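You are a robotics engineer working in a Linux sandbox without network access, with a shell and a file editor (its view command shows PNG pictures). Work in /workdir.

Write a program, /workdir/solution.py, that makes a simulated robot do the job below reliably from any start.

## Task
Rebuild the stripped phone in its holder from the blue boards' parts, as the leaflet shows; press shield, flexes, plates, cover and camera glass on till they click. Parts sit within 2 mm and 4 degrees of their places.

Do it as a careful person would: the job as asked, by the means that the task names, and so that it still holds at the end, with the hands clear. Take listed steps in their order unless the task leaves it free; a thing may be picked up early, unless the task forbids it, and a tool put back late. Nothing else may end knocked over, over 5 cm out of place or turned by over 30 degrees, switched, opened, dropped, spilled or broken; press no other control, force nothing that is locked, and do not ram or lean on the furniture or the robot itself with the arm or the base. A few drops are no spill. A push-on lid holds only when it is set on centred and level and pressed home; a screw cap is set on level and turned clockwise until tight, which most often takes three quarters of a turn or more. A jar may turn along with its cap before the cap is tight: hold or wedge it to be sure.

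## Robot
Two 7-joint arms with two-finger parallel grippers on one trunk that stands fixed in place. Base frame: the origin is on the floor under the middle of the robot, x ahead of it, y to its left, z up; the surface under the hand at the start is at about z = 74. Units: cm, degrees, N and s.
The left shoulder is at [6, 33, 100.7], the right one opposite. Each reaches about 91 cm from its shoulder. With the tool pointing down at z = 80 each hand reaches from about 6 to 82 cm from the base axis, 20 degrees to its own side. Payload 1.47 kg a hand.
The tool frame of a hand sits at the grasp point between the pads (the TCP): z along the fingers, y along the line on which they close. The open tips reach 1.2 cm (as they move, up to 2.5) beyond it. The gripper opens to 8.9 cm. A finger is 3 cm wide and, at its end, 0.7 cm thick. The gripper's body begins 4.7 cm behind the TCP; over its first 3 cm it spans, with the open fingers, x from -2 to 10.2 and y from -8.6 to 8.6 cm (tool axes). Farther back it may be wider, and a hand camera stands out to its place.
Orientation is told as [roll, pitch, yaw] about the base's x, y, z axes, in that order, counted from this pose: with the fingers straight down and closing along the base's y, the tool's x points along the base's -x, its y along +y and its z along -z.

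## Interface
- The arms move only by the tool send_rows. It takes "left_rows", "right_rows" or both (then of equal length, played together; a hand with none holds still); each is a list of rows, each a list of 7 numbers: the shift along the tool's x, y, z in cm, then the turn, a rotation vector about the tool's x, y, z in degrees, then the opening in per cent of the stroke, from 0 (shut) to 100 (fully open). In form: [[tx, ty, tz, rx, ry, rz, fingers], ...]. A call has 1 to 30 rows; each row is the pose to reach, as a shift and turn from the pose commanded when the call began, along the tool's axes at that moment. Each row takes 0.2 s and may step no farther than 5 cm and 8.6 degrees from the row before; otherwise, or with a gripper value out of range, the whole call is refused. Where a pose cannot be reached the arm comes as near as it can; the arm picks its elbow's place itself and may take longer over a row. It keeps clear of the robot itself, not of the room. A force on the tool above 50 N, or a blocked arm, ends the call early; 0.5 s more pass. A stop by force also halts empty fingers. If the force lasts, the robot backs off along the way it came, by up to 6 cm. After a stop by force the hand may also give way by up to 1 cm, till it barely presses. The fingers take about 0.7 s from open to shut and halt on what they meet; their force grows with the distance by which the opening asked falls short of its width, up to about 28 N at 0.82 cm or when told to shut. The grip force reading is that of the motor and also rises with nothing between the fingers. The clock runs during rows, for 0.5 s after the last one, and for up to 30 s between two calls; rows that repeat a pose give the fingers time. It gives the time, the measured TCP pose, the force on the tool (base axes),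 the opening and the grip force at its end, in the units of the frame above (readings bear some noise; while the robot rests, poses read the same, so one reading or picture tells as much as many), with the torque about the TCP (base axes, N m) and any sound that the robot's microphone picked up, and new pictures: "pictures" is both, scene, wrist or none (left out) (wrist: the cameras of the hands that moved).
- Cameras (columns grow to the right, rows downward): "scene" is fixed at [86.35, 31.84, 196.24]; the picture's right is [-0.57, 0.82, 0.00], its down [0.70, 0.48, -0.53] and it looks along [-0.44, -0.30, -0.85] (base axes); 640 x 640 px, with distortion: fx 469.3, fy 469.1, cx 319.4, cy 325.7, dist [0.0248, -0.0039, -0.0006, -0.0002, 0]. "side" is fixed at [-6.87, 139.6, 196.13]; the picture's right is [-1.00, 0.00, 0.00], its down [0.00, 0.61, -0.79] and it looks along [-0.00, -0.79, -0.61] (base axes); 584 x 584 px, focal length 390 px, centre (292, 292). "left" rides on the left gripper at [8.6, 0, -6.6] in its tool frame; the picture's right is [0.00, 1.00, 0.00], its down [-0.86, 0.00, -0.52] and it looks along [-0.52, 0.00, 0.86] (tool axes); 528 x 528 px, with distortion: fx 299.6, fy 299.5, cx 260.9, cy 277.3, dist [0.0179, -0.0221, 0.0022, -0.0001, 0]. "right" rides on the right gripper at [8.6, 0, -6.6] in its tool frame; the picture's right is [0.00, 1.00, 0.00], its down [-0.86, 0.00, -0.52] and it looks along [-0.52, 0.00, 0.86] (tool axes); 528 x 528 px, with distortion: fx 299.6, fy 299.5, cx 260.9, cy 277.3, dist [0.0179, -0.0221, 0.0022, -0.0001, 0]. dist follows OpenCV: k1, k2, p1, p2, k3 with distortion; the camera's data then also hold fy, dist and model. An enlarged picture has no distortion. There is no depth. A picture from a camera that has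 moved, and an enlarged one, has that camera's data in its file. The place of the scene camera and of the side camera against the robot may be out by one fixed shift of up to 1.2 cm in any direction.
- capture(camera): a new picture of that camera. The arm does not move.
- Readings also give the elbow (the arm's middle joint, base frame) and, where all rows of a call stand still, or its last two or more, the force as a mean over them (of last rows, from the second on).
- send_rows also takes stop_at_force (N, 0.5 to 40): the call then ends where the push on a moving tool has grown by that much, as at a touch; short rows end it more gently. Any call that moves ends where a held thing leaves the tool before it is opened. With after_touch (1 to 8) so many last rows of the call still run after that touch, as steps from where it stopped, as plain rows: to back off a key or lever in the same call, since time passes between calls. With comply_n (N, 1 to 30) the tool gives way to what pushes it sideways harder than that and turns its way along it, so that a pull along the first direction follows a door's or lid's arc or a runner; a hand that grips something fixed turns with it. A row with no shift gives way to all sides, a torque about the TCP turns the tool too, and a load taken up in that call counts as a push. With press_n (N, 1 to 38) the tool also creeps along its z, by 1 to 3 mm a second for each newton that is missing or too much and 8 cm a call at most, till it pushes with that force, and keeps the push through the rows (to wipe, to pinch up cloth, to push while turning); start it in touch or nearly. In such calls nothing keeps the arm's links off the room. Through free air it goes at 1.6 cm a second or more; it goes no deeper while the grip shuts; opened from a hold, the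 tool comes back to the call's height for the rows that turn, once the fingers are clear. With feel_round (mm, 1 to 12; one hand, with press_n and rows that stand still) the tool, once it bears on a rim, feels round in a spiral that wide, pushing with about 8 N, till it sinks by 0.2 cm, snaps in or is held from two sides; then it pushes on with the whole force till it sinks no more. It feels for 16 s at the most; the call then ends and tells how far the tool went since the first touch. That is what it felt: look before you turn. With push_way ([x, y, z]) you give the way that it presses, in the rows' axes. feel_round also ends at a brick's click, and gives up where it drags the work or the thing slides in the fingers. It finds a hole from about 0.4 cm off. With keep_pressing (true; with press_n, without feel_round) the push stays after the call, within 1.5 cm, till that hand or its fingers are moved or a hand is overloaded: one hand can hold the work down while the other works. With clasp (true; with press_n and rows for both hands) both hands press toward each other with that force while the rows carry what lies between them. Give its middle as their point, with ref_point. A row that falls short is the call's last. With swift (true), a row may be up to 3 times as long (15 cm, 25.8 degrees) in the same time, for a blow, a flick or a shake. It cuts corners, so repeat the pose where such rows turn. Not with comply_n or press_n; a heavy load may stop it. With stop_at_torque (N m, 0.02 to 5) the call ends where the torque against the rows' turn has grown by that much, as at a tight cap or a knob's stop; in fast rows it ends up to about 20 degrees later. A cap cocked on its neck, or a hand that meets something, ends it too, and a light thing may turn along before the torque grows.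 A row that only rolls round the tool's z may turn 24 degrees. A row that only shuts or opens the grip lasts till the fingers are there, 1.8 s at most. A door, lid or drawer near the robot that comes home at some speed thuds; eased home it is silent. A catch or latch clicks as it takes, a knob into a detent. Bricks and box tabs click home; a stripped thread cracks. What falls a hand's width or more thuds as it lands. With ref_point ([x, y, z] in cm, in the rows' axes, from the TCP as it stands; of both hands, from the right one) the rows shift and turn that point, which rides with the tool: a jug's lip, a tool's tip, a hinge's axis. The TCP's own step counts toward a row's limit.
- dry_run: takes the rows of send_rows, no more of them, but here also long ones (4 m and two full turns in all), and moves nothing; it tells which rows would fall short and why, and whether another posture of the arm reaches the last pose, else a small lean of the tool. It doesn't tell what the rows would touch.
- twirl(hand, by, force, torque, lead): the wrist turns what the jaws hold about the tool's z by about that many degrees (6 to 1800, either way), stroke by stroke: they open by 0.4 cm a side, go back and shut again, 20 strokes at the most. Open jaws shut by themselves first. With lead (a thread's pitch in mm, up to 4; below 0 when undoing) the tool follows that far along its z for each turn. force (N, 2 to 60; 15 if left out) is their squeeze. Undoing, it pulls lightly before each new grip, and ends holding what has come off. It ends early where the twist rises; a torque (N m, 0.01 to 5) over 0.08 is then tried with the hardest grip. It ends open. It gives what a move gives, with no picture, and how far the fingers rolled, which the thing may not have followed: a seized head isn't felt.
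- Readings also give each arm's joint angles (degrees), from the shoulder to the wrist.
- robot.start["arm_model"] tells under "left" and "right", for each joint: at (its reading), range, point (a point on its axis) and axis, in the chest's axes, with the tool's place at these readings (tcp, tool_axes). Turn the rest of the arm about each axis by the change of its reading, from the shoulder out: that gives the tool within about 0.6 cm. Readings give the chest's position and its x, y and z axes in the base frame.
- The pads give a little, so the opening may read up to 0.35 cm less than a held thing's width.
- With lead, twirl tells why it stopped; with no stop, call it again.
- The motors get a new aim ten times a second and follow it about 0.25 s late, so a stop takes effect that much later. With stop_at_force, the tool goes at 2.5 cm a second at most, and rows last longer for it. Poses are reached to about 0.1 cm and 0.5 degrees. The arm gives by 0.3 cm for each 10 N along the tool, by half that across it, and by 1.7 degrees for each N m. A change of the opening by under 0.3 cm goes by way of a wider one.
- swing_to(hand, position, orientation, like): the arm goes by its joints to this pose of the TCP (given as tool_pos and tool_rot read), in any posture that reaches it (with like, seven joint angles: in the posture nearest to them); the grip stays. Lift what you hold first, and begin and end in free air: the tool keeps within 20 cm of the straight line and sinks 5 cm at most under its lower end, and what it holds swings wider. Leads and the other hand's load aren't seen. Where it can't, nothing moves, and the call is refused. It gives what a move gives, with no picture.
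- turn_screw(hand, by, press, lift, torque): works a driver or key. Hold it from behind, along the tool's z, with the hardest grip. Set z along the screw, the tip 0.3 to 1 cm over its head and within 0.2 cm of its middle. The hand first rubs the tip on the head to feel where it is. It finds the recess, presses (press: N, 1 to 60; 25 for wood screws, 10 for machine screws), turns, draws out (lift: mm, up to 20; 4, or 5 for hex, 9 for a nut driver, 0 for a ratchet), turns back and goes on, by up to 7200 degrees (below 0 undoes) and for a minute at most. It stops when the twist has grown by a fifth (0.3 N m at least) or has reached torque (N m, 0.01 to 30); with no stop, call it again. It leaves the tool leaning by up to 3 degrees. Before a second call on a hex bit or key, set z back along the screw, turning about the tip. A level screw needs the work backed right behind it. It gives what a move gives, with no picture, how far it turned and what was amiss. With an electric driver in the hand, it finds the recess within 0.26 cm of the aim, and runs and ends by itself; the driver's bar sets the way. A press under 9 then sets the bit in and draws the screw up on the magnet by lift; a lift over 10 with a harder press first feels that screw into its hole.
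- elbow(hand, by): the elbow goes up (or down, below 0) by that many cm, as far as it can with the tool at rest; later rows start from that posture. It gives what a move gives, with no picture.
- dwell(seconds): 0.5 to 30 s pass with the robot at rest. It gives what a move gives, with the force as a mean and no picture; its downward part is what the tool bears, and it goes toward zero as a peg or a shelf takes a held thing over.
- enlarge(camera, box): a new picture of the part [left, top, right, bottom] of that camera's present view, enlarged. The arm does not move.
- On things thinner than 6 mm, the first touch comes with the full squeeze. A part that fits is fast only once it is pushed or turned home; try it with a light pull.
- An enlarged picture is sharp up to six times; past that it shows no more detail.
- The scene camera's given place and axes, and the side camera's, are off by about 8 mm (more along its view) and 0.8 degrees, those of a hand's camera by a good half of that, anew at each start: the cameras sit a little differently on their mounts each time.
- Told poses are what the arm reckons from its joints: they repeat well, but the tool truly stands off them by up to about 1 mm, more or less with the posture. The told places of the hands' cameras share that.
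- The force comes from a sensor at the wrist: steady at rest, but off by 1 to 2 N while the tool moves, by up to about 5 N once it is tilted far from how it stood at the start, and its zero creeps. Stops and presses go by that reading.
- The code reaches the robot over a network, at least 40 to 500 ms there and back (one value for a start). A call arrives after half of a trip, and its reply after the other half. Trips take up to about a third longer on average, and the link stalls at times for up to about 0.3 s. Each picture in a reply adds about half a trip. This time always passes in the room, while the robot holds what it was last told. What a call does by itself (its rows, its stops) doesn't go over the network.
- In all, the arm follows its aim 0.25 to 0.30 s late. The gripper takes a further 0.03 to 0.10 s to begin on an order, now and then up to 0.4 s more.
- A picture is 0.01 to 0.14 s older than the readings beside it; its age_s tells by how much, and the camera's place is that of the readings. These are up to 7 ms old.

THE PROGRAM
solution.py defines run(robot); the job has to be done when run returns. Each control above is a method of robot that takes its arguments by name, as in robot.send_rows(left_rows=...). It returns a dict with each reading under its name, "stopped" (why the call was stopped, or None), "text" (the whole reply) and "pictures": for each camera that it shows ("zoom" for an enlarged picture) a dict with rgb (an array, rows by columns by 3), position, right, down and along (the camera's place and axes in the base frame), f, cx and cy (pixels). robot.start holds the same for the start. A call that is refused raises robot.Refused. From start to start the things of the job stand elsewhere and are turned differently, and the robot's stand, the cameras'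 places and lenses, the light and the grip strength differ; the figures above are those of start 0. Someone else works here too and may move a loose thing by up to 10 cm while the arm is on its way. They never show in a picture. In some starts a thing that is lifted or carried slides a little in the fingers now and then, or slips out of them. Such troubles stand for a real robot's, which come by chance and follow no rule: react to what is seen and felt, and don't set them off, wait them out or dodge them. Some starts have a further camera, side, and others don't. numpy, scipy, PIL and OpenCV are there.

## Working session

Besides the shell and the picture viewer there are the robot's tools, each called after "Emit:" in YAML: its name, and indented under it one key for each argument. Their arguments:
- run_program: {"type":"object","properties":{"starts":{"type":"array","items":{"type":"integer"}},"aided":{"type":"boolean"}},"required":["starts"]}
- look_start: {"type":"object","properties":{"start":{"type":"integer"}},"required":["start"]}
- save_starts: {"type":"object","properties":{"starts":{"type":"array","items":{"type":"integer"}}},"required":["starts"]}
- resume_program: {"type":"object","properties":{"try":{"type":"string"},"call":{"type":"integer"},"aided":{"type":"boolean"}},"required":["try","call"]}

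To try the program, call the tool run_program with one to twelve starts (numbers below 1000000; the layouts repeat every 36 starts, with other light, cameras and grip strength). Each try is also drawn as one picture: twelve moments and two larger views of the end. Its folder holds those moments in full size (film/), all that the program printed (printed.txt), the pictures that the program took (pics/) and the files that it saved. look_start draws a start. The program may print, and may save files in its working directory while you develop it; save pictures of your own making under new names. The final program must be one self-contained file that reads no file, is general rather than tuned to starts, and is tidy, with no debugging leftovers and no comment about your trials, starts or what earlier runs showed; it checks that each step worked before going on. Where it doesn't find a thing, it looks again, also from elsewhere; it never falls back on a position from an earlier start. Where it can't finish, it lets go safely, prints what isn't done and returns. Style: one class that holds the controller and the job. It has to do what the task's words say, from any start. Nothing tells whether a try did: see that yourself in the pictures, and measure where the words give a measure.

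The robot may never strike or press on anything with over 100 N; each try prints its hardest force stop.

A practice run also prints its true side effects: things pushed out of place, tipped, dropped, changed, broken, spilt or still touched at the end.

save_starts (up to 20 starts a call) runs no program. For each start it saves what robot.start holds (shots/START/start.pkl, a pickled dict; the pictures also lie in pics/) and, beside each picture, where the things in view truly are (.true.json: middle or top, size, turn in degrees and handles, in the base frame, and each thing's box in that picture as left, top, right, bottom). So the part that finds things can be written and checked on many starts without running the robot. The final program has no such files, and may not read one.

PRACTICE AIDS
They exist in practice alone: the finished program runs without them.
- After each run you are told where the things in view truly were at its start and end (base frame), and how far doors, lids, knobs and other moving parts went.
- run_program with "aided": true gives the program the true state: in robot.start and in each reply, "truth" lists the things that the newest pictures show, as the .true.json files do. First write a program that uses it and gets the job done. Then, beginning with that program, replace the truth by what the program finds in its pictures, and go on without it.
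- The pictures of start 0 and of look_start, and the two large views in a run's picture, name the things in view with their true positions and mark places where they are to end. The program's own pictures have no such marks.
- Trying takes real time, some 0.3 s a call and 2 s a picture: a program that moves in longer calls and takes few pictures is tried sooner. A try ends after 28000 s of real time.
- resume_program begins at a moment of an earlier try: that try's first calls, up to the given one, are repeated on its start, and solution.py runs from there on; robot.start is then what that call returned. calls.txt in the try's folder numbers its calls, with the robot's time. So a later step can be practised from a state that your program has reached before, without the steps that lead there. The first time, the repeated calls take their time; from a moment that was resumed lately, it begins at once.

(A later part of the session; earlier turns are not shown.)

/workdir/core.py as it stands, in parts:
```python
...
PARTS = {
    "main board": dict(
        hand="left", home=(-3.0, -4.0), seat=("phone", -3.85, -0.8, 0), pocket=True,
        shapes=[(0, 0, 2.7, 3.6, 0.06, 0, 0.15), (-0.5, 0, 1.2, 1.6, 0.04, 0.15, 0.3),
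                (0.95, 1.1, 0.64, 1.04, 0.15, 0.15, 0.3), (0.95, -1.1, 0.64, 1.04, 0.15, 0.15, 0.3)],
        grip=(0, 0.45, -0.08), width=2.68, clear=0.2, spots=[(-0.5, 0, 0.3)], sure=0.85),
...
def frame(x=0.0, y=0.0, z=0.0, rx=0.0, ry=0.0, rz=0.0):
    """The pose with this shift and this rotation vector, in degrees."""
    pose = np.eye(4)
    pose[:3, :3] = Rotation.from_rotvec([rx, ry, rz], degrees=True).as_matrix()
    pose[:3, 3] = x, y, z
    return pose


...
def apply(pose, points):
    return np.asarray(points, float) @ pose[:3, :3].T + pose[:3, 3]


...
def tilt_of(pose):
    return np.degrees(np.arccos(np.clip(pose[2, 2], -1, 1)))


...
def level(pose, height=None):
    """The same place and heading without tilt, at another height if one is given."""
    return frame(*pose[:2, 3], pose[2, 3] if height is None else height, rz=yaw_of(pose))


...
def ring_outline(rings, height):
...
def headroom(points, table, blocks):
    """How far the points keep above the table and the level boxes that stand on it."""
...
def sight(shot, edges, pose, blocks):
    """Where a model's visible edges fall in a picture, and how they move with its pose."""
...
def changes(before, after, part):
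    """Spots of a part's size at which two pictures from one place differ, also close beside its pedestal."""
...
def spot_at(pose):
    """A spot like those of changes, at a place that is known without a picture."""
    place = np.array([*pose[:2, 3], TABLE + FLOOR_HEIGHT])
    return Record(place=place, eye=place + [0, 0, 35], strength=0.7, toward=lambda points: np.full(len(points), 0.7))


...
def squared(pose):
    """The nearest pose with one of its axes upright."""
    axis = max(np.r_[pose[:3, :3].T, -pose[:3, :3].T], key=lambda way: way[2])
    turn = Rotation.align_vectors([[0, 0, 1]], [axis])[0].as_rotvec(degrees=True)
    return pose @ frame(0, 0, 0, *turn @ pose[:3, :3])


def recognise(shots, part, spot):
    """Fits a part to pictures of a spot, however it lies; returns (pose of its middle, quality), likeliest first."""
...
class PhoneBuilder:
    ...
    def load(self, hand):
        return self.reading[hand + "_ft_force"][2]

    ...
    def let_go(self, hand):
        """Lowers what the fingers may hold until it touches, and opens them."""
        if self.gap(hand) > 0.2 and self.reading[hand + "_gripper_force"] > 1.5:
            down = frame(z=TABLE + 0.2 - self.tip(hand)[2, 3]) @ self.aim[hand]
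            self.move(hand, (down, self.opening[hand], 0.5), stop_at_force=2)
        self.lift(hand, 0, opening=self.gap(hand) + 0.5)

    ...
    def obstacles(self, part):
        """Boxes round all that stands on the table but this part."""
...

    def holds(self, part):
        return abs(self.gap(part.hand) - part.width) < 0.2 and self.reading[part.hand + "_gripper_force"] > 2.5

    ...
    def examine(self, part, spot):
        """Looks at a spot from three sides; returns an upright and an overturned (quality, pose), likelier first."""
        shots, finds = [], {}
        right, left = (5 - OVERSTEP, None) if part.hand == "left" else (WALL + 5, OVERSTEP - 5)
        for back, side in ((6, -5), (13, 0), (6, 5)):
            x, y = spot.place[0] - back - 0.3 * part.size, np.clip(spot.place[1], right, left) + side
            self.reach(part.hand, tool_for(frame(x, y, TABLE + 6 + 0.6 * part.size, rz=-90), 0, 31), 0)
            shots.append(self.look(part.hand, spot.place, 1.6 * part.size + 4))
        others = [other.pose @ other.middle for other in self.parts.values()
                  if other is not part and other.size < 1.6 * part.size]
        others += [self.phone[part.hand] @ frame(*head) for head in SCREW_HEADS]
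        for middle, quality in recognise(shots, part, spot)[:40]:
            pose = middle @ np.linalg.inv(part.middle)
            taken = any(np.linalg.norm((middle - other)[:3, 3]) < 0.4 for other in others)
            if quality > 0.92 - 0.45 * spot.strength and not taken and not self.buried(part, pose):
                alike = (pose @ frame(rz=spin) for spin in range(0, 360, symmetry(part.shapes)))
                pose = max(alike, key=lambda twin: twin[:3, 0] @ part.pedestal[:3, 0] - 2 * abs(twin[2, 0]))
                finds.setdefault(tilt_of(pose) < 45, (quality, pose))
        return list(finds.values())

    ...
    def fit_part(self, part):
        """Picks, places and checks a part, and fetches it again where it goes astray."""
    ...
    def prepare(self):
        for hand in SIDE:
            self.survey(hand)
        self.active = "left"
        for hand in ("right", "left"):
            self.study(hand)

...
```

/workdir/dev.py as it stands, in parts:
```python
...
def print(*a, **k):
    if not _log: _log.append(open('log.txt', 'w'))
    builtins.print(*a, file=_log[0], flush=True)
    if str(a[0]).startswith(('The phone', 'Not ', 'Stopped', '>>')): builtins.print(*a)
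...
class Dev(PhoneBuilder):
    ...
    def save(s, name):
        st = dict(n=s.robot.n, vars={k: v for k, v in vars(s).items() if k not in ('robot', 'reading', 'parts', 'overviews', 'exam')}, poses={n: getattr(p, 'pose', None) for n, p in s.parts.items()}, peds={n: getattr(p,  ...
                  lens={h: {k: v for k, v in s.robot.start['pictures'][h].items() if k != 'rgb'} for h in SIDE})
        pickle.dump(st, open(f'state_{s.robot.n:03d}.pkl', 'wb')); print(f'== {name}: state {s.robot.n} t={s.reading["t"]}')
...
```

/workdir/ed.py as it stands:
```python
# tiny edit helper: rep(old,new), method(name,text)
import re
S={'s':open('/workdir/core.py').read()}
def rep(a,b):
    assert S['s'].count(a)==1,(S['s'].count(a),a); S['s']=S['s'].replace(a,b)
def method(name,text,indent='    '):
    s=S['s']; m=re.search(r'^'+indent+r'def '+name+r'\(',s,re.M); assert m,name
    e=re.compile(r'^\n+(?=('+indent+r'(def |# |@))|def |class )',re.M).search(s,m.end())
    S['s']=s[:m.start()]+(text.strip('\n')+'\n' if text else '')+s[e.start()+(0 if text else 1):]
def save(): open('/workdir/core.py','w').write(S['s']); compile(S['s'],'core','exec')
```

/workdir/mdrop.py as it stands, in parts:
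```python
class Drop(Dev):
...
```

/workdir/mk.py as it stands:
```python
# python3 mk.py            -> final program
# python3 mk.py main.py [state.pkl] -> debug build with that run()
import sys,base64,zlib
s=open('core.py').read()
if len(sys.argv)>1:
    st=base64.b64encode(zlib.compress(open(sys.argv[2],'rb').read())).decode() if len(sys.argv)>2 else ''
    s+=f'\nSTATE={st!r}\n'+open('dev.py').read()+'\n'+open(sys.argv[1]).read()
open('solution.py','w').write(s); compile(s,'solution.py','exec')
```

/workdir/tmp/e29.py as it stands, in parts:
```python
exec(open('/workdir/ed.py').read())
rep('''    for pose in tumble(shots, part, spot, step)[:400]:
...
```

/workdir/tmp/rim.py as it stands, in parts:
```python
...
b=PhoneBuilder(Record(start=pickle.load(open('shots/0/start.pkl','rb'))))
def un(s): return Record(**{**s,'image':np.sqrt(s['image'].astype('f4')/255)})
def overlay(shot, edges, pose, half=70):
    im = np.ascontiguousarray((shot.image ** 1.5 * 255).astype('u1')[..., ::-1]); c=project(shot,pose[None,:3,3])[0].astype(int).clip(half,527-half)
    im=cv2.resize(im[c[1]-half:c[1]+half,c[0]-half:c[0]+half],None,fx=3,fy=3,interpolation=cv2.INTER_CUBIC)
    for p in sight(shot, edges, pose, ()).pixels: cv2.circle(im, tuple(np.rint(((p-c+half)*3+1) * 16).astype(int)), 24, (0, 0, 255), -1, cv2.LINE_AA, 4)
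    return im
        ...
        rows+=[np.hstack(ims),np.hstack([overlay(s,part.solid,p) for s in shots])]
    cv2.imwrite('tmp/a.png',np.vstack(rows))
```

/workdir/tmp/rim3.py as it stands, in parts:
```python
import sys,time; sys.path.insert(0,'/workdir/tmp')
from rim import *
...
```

```bash
cd /workdir && cat > tmp/rim4.py <<'E'
import sys,time; sys.path.insert(0,'/workdir/tmp')
from rim import *
rows=[]
for f in ('171/r066','171/r073','173/r066','174/r065'):
    d=pickle.load(open(f'runs/050_start{f}_coin_motor.pkl','rb')); part=b.parts[d['name']]; shots=[un(s) for s in d['views']]
    part.pedestal=frame(0,0,0)
    sp=[s for s in changes(un(d['before']),un(d['after']),part) if np.linalg.norm(s.place-d['place'])<.3]
    spot=sp[0] if sp else spot_at(frame(*d['place']))
    r=recognise(shots,part,spot)
    flat=next(x for x in r if min(tilt_of(x[0]),180-tilt_of(x[0]))<.5)
    for p,q in (r[0],flat):
        print(f,p[:3,3],p[:3,2],round(tilt_of(p)),round(q,2),[len(sight(s,part.solid,p,()).pixels) for s in shots])
    rows.append(np.hstack([overlay(s,part.solid,p,50) for p in (r[0][0],flat[0]) for s in shots]))
cv2.imwrite('tmp/a.png',np.vstack(rows))
E
python3 tmp/rim4.py
```

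```text
171/r066 [39.74 -5.85 74.21] [-0.2  -0.09 -0.97] 167 0.81 [37, 38, 26]
171/r066 [39.78 -5.83 74.14] [-0.  0. -1.] 180 0.8 [26, 31, 24]
171/r073 [39.71 -5.83 74.2 ] [-0.29  0.03 -0.96] 163 0.8 [38, 38, 37]
171/r073 [39.75 -5.83 74.16] [-0. -0. -1.] 180 0.76 [26, 37, 25]
173/r066 [40.18 -5.64 74.23] [ 0.15 -0.05  0.99] 9 0.84 [46, 58, 47]
173/r066 [40.21 -5.65 74.22] [-0.  0.  1.] 0 0.74 [45, 47, 46]
174/r065 [47.9   2.7  74.21] [ 0.15 -0.04  0.99] 9 0.85 [46, 58, 47]
174/r065 [47.93  2.69 74.22] [ 0. -0.  1.] 0 0.79 [46, 57, 45]
```

View /workdir/tmp/a.png

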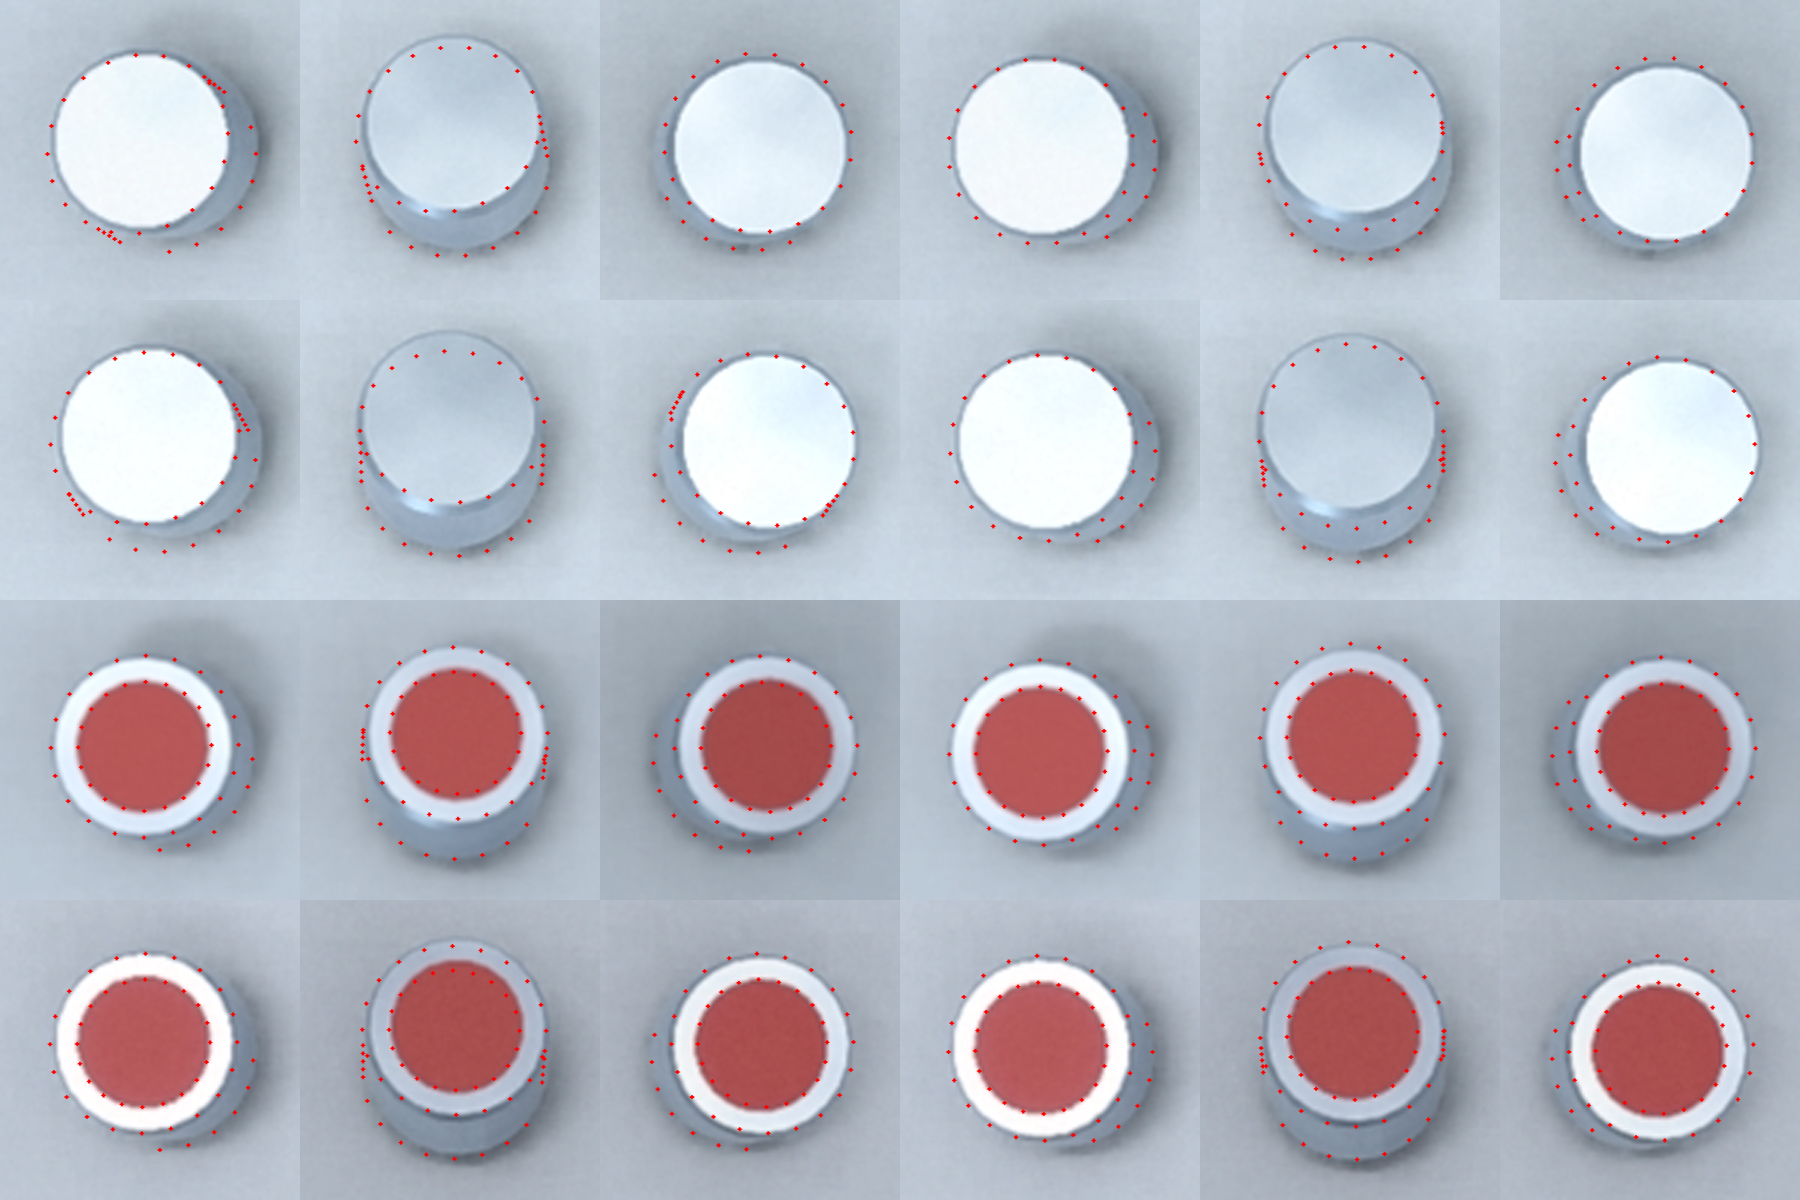

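```bash
cd /workdir && cat > tmp/e30.py <<'E'
exec(open('/workdir/ed.py').read())
rep('''    def holds(self, part):
''','''    def may_lean(self, part, pose):
        """Whether a part could lie tilted at a place: it is large, or something but the table is near."""
        table = self.table(part.hand)
        around = apply(level(pose, table), ring_outline([(part.size, part.size)], 0)[:, :3])
        return part.size > 2 or headroom(around, table, self.obstacles(part)) < -0.01

    def holds(self, part):
''')
rep('''            pose = middle @ np.linalg.inv(part.middle)
            taken''','''            pose = (middle if self.may_lean(part, middle) else squared(middle)) @ np.linalg.inv(part.middle)
            taken''')
save()
E
python3 tmp/e30.py && cat dev.py && python3 mk.py m11.py
```

```text
# ---------------- debugging harness ----------------
import pickle, base64, time, zlib
np.set_printoptions(suppress=True, linewidth=200, precision=3)
import builtins
_log = []
def print(*a, **k):
    if not _log: _log.append(open('log.txt', 'w'))
    builtins.print(*a, file=_log[0], flush=True)
    if str(a[0]).startswith(('The phone', 'Not ', 'Stopped', '>>')): builtins.print(*a)
_fit = fit; _n = [0]; TAG = ['']; QUIET = [False]; LAST = []
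def overlay(shot, edges, pose, blocks):
    im = np.ascontiguousarray((shot.image ** 1.5 * 255).astype('u1')[..., ::-1])
    v = sight(shot, edges, pose, blocks)
    im = cv2.resize(im, None, fx=2, fy=2, interpolation=cv2.INTER_CUBIC)
    for p in v.pixels: cv2.circle(im, tuple(np.rint((p * 2 + .5) * 16).astype(int)), 20, (0, 0, 255), -1, cv2.LINE_AA, 4)
    return im
def fit(shots, edges, guess, reach, spread, blocks=()):
    pose, q = _fit(shots, edges, guess, reach, spread, blocks); LAST[:] = [shots]
    if QUIET[0]: return pose, q
    _n[0] += 1
    name = f'f{_n[0]:03d}_{TAG[0]}'
    print(f'  fit {name} q={q:.2f} d={between(guess, pose)} at {pose[:3,3]} {yaw_of(pose):.2f}')
    cv2.imwrite(name + '.jpg', np.hstack([overlay(s, edges, pose, blocks) for s in shots]), [1, 88])
    ss = [{**vars(s), 'image': np.rint(s.image ** 2 * 255).astype('u1')} for s in shots]
    pickle.dump((ss, edges, guess, reach, spread, blocks, pose, q), open(name + '.pkl', 'wb'))
    return pose, q
_recognise = recognise; _changes = changes
def pack(sh): return {**vars(sh), 'image': np.rint(sh.image ** 2 * 255).astype('u1')}
def changes(before, after, part):
    r = _changes(before, after, part); _n[0] += 1; print('CHANGES', f'c{_n[0]:03d}', [(x.place[:2].round(1).tolist(), round(float(x.strength), 2)) for x in r[:6]]); PAIR[:] = [before, after]
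    cv2.imwrite(f'c{_n[0]:03d}_{TAG[0]}.jpg', np.hstack([(x.image ** 1.5 * 255).astype('u1')[..., ::-1] for x in (before, after)])); return r
PAIR = []
def recognise(shots, part, spot):
    r = _recognise(shots, part, spot); _n[0] += 1; name = f'r{_n[0]:03d}_{TAG[0]}'; QUIET[0] = False
    print('RECOGNISE', name, spot.place[:2].round(1), [(p[:3, 3].round(1).tolist(), round(yaw_of(p)), round(tilt_of(p)), round(q, 2)) for p, q in r[:3]])
    cv2.imwrite(name + '.jpg', np.hstack([overlay(x, part.solid, r[0][0], ()) for x in shots]), [1, 80])
    pickle.dump(dict(name=part.name, views=[pack(x) for x in shots], before=pack(PAIR[0]), after=pack(PAIR[1]), place=spot.place, best=r[0]), open(name + '.pkl', 'wb'))
    return r
USUAL = ('t:', 'left_', 'right_', 'chest', 'left joints allow', 'right joints allow', 'stopped in')
class Spy:
    def __init__(s, robot, n=0): s._r = robot; s.start = robot.start; s.Refused = robot.Refused; s.n = n
    def __getattr__(s, k):
        f = getattr(s._r, k)
        def g(**kw):
            try: r = f(**kw)
            except s.Refused as e:
                print('REFUSED', k, str(e)[:300]); raise
            if k == 'dry_run':
                s.n += 1; print(f'#{s.n} DRY', {a: (b if a != 'text' else b[:400]) for a, b in r.items() if a in ('text', 'stopped')}); return r
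            s.n += 1
            if k in ('capture', 'enlarge'): return r
            h = kw.get('hand') or ('left' if 'left_rows' in kw else 'right')
            o = Record(reading=r); T = PhoneBuilder.tool(o, h) @ corner(r[h + '_finger_gap'])
            e = between(level(T), T)[3:5]
            print(f"#{s.n} t{r['t']} {h[0]} tip {T[:3,3]} yaw {yaw_of(T):.1f} tilt {e.round(1)} gap {r[h+'_finger_gap']} {r[h+'_gripper_force']}N F {r[h+'_ft_force']} E {np.rint(r[h+'_elbow']).astype(int)} J {np.rint(r[h+'_joint angles']).astype(int)}", str(r['stopped'] or '')[:75], *[l[:260] for l in r['text'].split('\n') if l and not l.strip().startswith(USUAL+('hardest','stops so')) and 'joints allow' not in l])
            return r
        return g
KEEP = ('aim', 'opening', 'mount', 'correction', 'phone', 'floor', 'board', 'fitted', 'active')
class Dev(PhoneBuilder):
    def __init__(s, robot):
        st = pickle.loads(zlib.decompress(base64.b64decode(STATE))) if STATE else None
        spy = Spy(robot, st['n'] if st else 0)
        if st: spy.start = {**robot.start, 'pictures': {h: {**p, 'rgb': np.zeros((528, 528, 3), 'u1')} for h, p in st['lens'].items()}}
        super().__init__(spy)
        if st:
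            for k, v in st['vars'].items(): setattr(s, k, v)
            s.overviews = {h: [] for h in SIDE}
            for n, p in st['poses'].items(): s.parts[n].pose = p; s.parts[n].pedestal = s.board[s.parts[n].hand] @ frame(*s.parts[n].home, PEDESTAL)
    def save(s, name):
        st = dict(n=s.robot.n, vars={k: v for k, v in vars(s).items() if k not in ('robot', 'reading', 'parts', 'overviews', 'exam')}, poses={n: getattr(p, 'pose', None) for n, p in s.parts.items()}, peds={n: getattr(p, 'pedestal', None) for n, p in s.parts.items()},
                  lens={h: {k: v for k, v in s.robot.start['pictures'][h].items() if k != 'rgb'} for h in SIDE})
        pickle.dump(st, open(f'state_{s.robot.n:03d}.pkl', 'wb')); print(f'== {name}: state {s.robot.n} t={s.reading["t"]}')
    def fit_part(s, part):
        s.save(part.name); TAG[0] = part.name.replace(' ', '_'); return super().fit_part(part)
    def inspect(s, part, *a, **k):
        r = super().inspect(part, *a, **k); print('RESULT', part.name, None if r is None else between(np.eye(4), r)[[0, 1, 5]]); return r
    def review(s, names):
        s.save('review'); TAG[0] = 'review'; return super().review(names)
    def feel(s, part, *a, **k):
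        r = super().feel(part, *a, **k); print('HEIGHT', part.name, r if r is None else round(r, 3)); return r
    def slide(s, part, *a, **k):
        print('SLIDE', part.name); return super().slide(part, *a, **k)
    def pick(s, part, *a, **k):
        r = super().pick(part, *a, **k); print('GRIP', part.name, None if r is None else (np.linalg.inv(r) @ corner(part.width))[:3, 3]); return r
    def examine(s, part, spot):
        QUIET[0] = True; s.exam = part; t0 = time.process_time(); r = super().examine(part, spot); QUIET[0] = False
        print('EXAMINED', part.name, *[(round(q, 2), p[:3, 3].round(2).tolist(), round(yaw_of(p)), round(tilt_of(p))) for q, p in r], 'cpu', round(time.process_time() - t0)); s.truth(part); return r
    def lay_down(s, loose, spot):
        print('LAY', loose.name, 'upright' if loose.upright else 'overturned', loose.shapes[0][2:4], 'heading', round(heading_of(loose.pose)), 'tilt', round(tilt_of(loose.pose)), 'grip', between(np.eye(4), loose.grip).round(1), 'to', round(heading_of(spot)), round(tilt_of(spot)))
        r = super().lay_down(loose, spot); print('LAID', r); return r
    def truth(s, part):
        key = {'battery': 'slim battery', 'dock plate': 'dock cover', 'board plate': 'board cover'}.get(part.name, part.name)
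        for t in s.reading.get('truth') or []:
            if key in t['name']: print('TRUTH', t.get('centre'), t.get('yaw'), t.get('tilt'))
    def best_grip(s, part):
        g, w = super().best_grip(part)
        _, _, _, _, _, bottom, top = part.shapes[0]; depth = part.grip[2, 3]
        pads = part.pose @ frame(z=max(top - 0.25, bottom + 0.05, depth) - depth) @ g
        print('CHOICE', part.name, 'usual' if g is part.grip else (round(yaw_of(g)), g[:3, 3].round(2).tolist(), round(tilt_of(g))), 'room', round(headroom(apply(pads, hand_points(w)), s.table(part.hand), s.obstacles(part)), 2),
              'strain', round(s.strain(part.hand, pads), 1), 'part', part.pose[:3, 3].round(2), round(yaw_of(part.pose)), round(tilt_of(part.pose))); s.truth(part)
        return g, w
    def release(s, part, target):
        print('TARGET', (target @ corner(part.width))[:3, 3]); return super().release(part, target)
    def snap(s, hand, point, size, name):
        sh = s.look(hand, point, size); cv2.imwrite(name + '.png', (sh.image ** 1.5 * 255).astype('u1')[..., ::-1]); return sh
```

Emit:
run_program:
  starts: [170,171,172,175]
  aided: true

```text
start 170: the program crashed; ended at 278 s after 195 calls; force stops 0; side effects: none; picture: runs/051_start170/film.png
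truly, at the start (base frame, cm): green main board middle [62.3, 30.5, 75.5], turned -84.0 degrees; blue dock board middle [60.6, -6.8, 75.5], turned -89.0 degrees; ear speaker middle [54.8, 30.9, 75.5], turned -84.0 degrees; front camera middle [55.2, 26.8, 75.6], turned -84.0 degrees; main camera middle [55.6, 22.6, 75.7], turned -84.0 degrees; wide camera middle [59.5, 23.0, 75.7], turned -84.0 degrees; speaker box middle [60.7, -12.2, 75.6], turned -89.0 degrees; coin motor middle [60.9, -16.6, 75.5], turned -89.0 degrees; headphone jack middle [60.9, -20.6, 75.6], turned -89.0 degrees; slim battery middle [66.7, -8.0, 75.5], turned -89.0 degrees; charging coil middle [66.2, -18.3, 75.4], turned -89.0 degrees; chip shield middle [63.8, 24.6, 75.3], turned -84.0 degrees; long flex middle [72.4, -9.1, 75.2], turned -89.0 degrees; battery flex middle [71.2, -18.7, 75.2], turned -89.0 degrees; board cover plate middle [69.4, 30.4, 75.4], turned -84.0 degrees; dock cover plate middle [71.0, 24.8, 75.4], turned -84.0 degrees
truly, at the end (base frame, cm): green main board middle [62.3, 30.5, 75.5], turned -84.0 degrees; blue dock board middle [60.6, -6.8, 75.5], turned -89.0 degrees; ear speaker middle [54.8, 30.9, 75.5], turned -84.0 degrees; front camera middle [55.2, 26.8, 75.6], turned -84.0 degrees; main camera middle [55.6, 22.6, 75.7], turned -84.0 degrees; wide camera middle [59.5, 23.0, 75.7], turned -84.0 degrees; speaker box middle [60.7, -12.2, 75.6], turned -89.0 degrees; coin motor middle [71.5, 3.9, 75.9], turned -180.0 degrees; slim battery middle [66.7, -8.0, 75.5], turned -89.0 degrees; charging coil middle [66.2, -18.3, 75.4], turned -89.0 degrees; chip shield middle [63.8, 24.6, 75.3], turned -84.0 degrees; long flex middle [72.4, -9.1, 75.2],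 turned -89.0 degrees; board cover plate middle [69.4, 30.4, 75.4], turned -84.0 degrees; dock cover plate middle [71.0, 24.8, 75.4], turned -84.0 degrees; purple back cover middle [80.7, -12.9, 75.8], turned -89.0 degrees; camera glass middle [77.1, 29.0, 75.5], turned -84.0 degrees
>> {'coin motor': 180} ok 122
Traceback (most recent call last):
  File "solution.py", line 1564, in run
    raise SystemError('end of harness')
SystemError: end of harness

start 171: the program crashed; ended at 191 s after 118 calls; force stops 0; side effects: none; picture: runs/051_start171/film.png
truly, at the start (base frame, cm): green main board middle [61.9, 18.4, 75.5], turned -80.0 degrees; blue dock board middle [55.4, -22.2, 75.5], turned -86.0 degrees; ear speaker middle [54.3, 18.3, 75.5], turned -80.0 degrees; front camera middle [55.1, 14.1, 75.6], turned -80.0 degrees; main camera middle [55.8, 10.0, 75.7], turned -80.0 degrees; wide camera middle [59.7, 10.7, 75.7], turned -80.0 degrees; speaker box middle [55.8, -27.6, 75.6], turned -86.0 degrees; coin motor middle [56.1, -32.0, 75.5], turned -86.0 degrees; headphone jack middle [56.4, -36.0, 75.6], turned -86.0 degrees; slim battery middle [61.5, -23.2, 75.5], turned -86.0 degrees; charging coil middle [61.5, -33.4, 75.4], turned -86.0 degrees; chip shield middle [63.8, 12.6, 75.3], turned -80.0 degrees; long flex middle [67.2, -24.0, 75.2], turned -86.0 degrees; battery flex middle [66.5, -33.6, 75.2], turned -86.0 degrees; board cover plate middle [69.0, 18.9, 75.4], turned -80.0 degrees; dock cover plate middle [71.0, 13.3, 75.4], turned -80.0 degrees
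truly, at the end (base frame, cm): green main board middle [61.9, 18.4, 75.5], turned -80.0 degrees; ear speaker middle [54.3, 18.3, 75.5], turned -80.0 degrees; front camera middle [55.1, 14.1, 75.6], turned -80.0 degrees; main camera middle [55.8, 10.0, 75.7], turned -80.0 degrees; wide camera middle [59.7, 10.7, 75.7], turned -80.0 degrees; coin motor middle [71.6, -6.1, 75.9], turned -80.0 degrees; slim battery middle [61.5, -23.2, 75.5], turned -86.0 degrees; charging coil middle [61.5, -33.4, 75.4], turned -86.0 degrees; chip shield middle [63.8, 12.6, 75.3], turned -80.0 degrees; long flex middle [67.2, -24.0, 75.2], turned -86.0 degrees; battery flex middle [66.5, -33.6, 75.2], turned -86.0 degrees; board cover plate middle [69.0, 18.9, 75.4], turned -80.0 degrees; dock cover plate middle [71.0, 13.3, 75.4], turned -80.0 degrees; purple back cover middle [75.7, -27.4, 75.8], turned -86.0 degrees; camera glass middle [76.7, 18.0, 75.5], turned -80.0 degrees; stripped phone middle [69.5, -1.5, 75.9], turned -90.0 degrees
>> {'coin motor': 0} ok 49
Traceback (most recent call last):
  File "solution.py", line 1564, in run
    raise SystemError('end of harness')
SystemError: end of harness

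start 172: the program crashed; ended at 189 s after 117 calls; force stops 0; side effects: none; picture: runs/051_start172/film.png
truly, at the start (base frame, cm): green main board middle [71.9, 23.6, 75.5], turned -88.0 degrees; blue dock board middle [56.4, -9.7, 75.5], turned -101.0 degrees; ear speaker middle [64.4, 24.5, 75.5], turned -88.0 degrees; front camera middle [64.5, 20.3, 75.6], turned -88.0 degrees; main camera middle [64.7, 16.1, 75.7], turned -88.0 degrees; wide camera middle [68.6, 16.3, 75.7], turned -88.0 degrees; speaker box middle [55.3, -15.0, 75.6], turned -101.0 degrees; coin motor middle [54.5, -19.3, 75.5], turned -101.0 degrees; headphone jack middle [53.7, -23.3, 75.6], turned -101.0 degrees; slim battery middle [62.0, -12.3, 75.5], turned -101.0 degrees; charging coil middle [59.3, -22.1, 75.4], turned -101.0 degrees; chip shield middle [73.0, 17.6, 75.3], turned -88.0 degrees; long flex middle [67.4, -14.6, 75.2], turned -101.0 degrees; battery flex middle [64.1, -23.7, 75.2], turned -101.0 degrees; board cover plate middle [78.9, 23.1, 75.4], turned -88.0 degrees; dock cover plate middle [80.2, 17.3, 75.4], turned -88.0 degrees
truly, at the end (base frame, cm): green main board middle [71.9, 23.6, 75.5], turned -88.0 degrees; blue dock board middle [56.4, -9.7, 75.5], turned -101.0 degrees; ear speaker middle [64.4, 24.5, 75.5], turned -88.0 degrees; front camera middle [64.5, 20.3, 75.6], turned -88.0 degrees; main camera middle [64.7, 16.1, 75.7], turned -88.0 degrees; wide camera middle [68.6, 16.3, 75.7], turned -88.0 degrees; speaker box middle [55.3, -15.0, 75.6], turned -101.0 degrees; coin motor middle [76.6, -1.1, 75.9], turned 148.0 degrees; slim battery middle [62.0, -12.3, 75.5], turned -101.0 degrees; charging coil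 middle [59.3, -22.1, 75.4], turned -101.0 degrees; chip shield middle [73.0, 17.6, 75.3], turned -88.0 degrees; long flex middle [67.4, -14.6, 75.2], turned -101.0 degrees; battery flex middle [64.1, -23.7, 75.2], turned -101.0 degrees; board cover plate middle [78.9, 23.1, 75.4], turned -88.0 degrees; dock cover plate middle [80.2, 17.3, 75.4], turned -88.0 degrees; purple back cover middle [74.6, -20.1, 75.8], turned -101.0 degrees
>> {'coin motor': 0} ok 49
Traceback (most recent call last):
  File "solution.py", line 1564, in run
    raise SystemError('end of harness')
SystemError: end of harness

start 175: the program crashed; ended at 272 s after 179 calls; force stops 0; side effects: none; picture: runs/051_start175/film.png
truly, at the start (base frame, cm): green main board middle [65.3, 31.3, 75.5], turned -88.0 degrees; blue dock board middle [52.7, -9.7, 75.5], turned -98.0 degrees; ear speaker middle [57.7, 32.2, 75.5], turned -88.0 degrees; front camera middle [57.9, 28.0, 75.6], turned -88.0 degrees; main camera middle [58.1, 23.8, 75.7], turned -88.0 degrees; wide camera middle [62.0, 23.9, 75.7], turned -88.0 degrees; speaker box middle [52.0, -15.0, 75.6], turned -98.0 degrees; coin motor middle [51.4, -19.4, 75.5], turned -98.0 degrees; headphone jack middle [50.8, -23.4, 75.6], turned -98.0 degrees; slim battery middle [58.4, -11.9, 75.5], turned -98.0 degrees; charging coil middle [56.4, -21.9, 75.4], turned -98.0 degrees; chip shield middle [66.3, 25.3, 75.3], turned -88.0 degrees; long flex middle [63.9, -13.9, 75.2], turned -98.0 degrees; battery flex middle [61.2, -23.2, 75.2], turned -98.0 degrees; board cover plate middle [72.3, 30.7, 75.4], turned -88.0 degrees; dock cover plate middle [73.5, 25.0, 75.4], turned -88.0 degrees
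truly, at the end (base frame, cm): green main board middle [65.3, 31.3, 75.5], turned -88.0 degrees; blue dock board middle [52.7, -9.7, 75.5], turned -98.0 degrees; ear speaker middle [57.7, 32.2, 75.5], turned -88.0 degrees; front camera middle [57.9, 28.0, 75.6], turned -88.0 degrees; main camera middle [58.1, 23.8, 75.7], turned -88.0 degrees; wide camera middle [62.0, 23.9, 75.7], turned -88.0 degrees; coin motor middle [71.6, 3.9, 75.9], turned -24.0 degrees; slim battery middle [58.4, -11.9, 75.5], turned -98.0 degrees; board cover plate middle [72.3, 30.7, 75.4], turned -88.0 degrees; dock cover plate middle [73.5, 25.0, 75.4], turned -88.0 degrees; purple back cover middle [71.5, -18.9, 75.8], turned -98.0 degrees; stripped phone middle [69.5, 8.5, 75.9], turned -90.0 degrees; fingerprint reader middle [59.2, 42.3, 75.5], turned -90.0 degrees; stop sleeve middle [63.5, 40.1, 75.3], turned -90.0 degrees; large blue parts board middle [63.2, -17.8, 75.0], turned -98.0 degrees; small blue parts board middle [69.4, 28.4, 74.6], turned -88.0 degrees
>> {'coin motor': 180} ok 111
Traceback (most recent call last):
  File "solution.py", line 1564, in run
    raise SystemError('end of harness')
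SystemError: end of harness
```

```bash
cd /workdir && cp core_v14.py solution.py && for d in runs/051*; do echo == $d; tail -5 $d/printed.txt; done
```

```text
== runs/051_start170
  File "solution.py", line 1564, in run
    raise SystemError('end of harness')
SystemError: end of harness
== runs/051_start171
  File "solution.py", line 1564, in run
    raise SystemError('end of harness')
SystemError: end of harness
== runs/051_start172
  File "solution.py", line 1564, in run
    raise SystemError('end of harness')
SystemError: end of harness
== runs/051_start175
  File "solution.py", line 1564, in run
    raise SystemError('end of harness')
SystemError: end of harness
```

```bash
cd /workdir && cp core.py core_v18.py; cat mdrop.py > m12.py && cat >> m12.py <<'E'
def run(robot):
    b = Drop(robot); b.tilts = {}; b.todo = {}; b.prepare()
    rng = np.random.default_rng(int(abs(b.phone['left'][0, 3] * 1000 + b.board['left'][1, 3] * 77)))
    pool = ['front camera', 'ear speaker', 'wide camera', 'main camera', 'coin motor', 'headphone jack', 'speaker box', 'dock board']
    names = [n for n in PARTS if n in set(rng.choice(pool, 3, replace=False).tolist() if False else [])] or [pool[k] for k in sorted(rng.choice(8, 3, replace=False))]
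    b.todo = {n: (float(rng.uniform(.25, .8)), int(rng.choice([0, 0, -35]))) for n in names}
    for n in names:
        part = b.parts[n]; n0 = b.robot.n; b.budget = n0 + 260; how = b.todo[n]
        try: b.fit_part(part); res = 'ok'
        except (RuntimeError, robot.Refused) as e: res = 'FAIL ' + str(e); b.let_go(part.hand)
        print('>>', n, np.round(how, 2), 'tilt', b.tilts.get(n), res, b.robot.n - n0)
    raise SystemError('end of harness')
E
python3 mk.py m12.py
```

```text
(no output)
```

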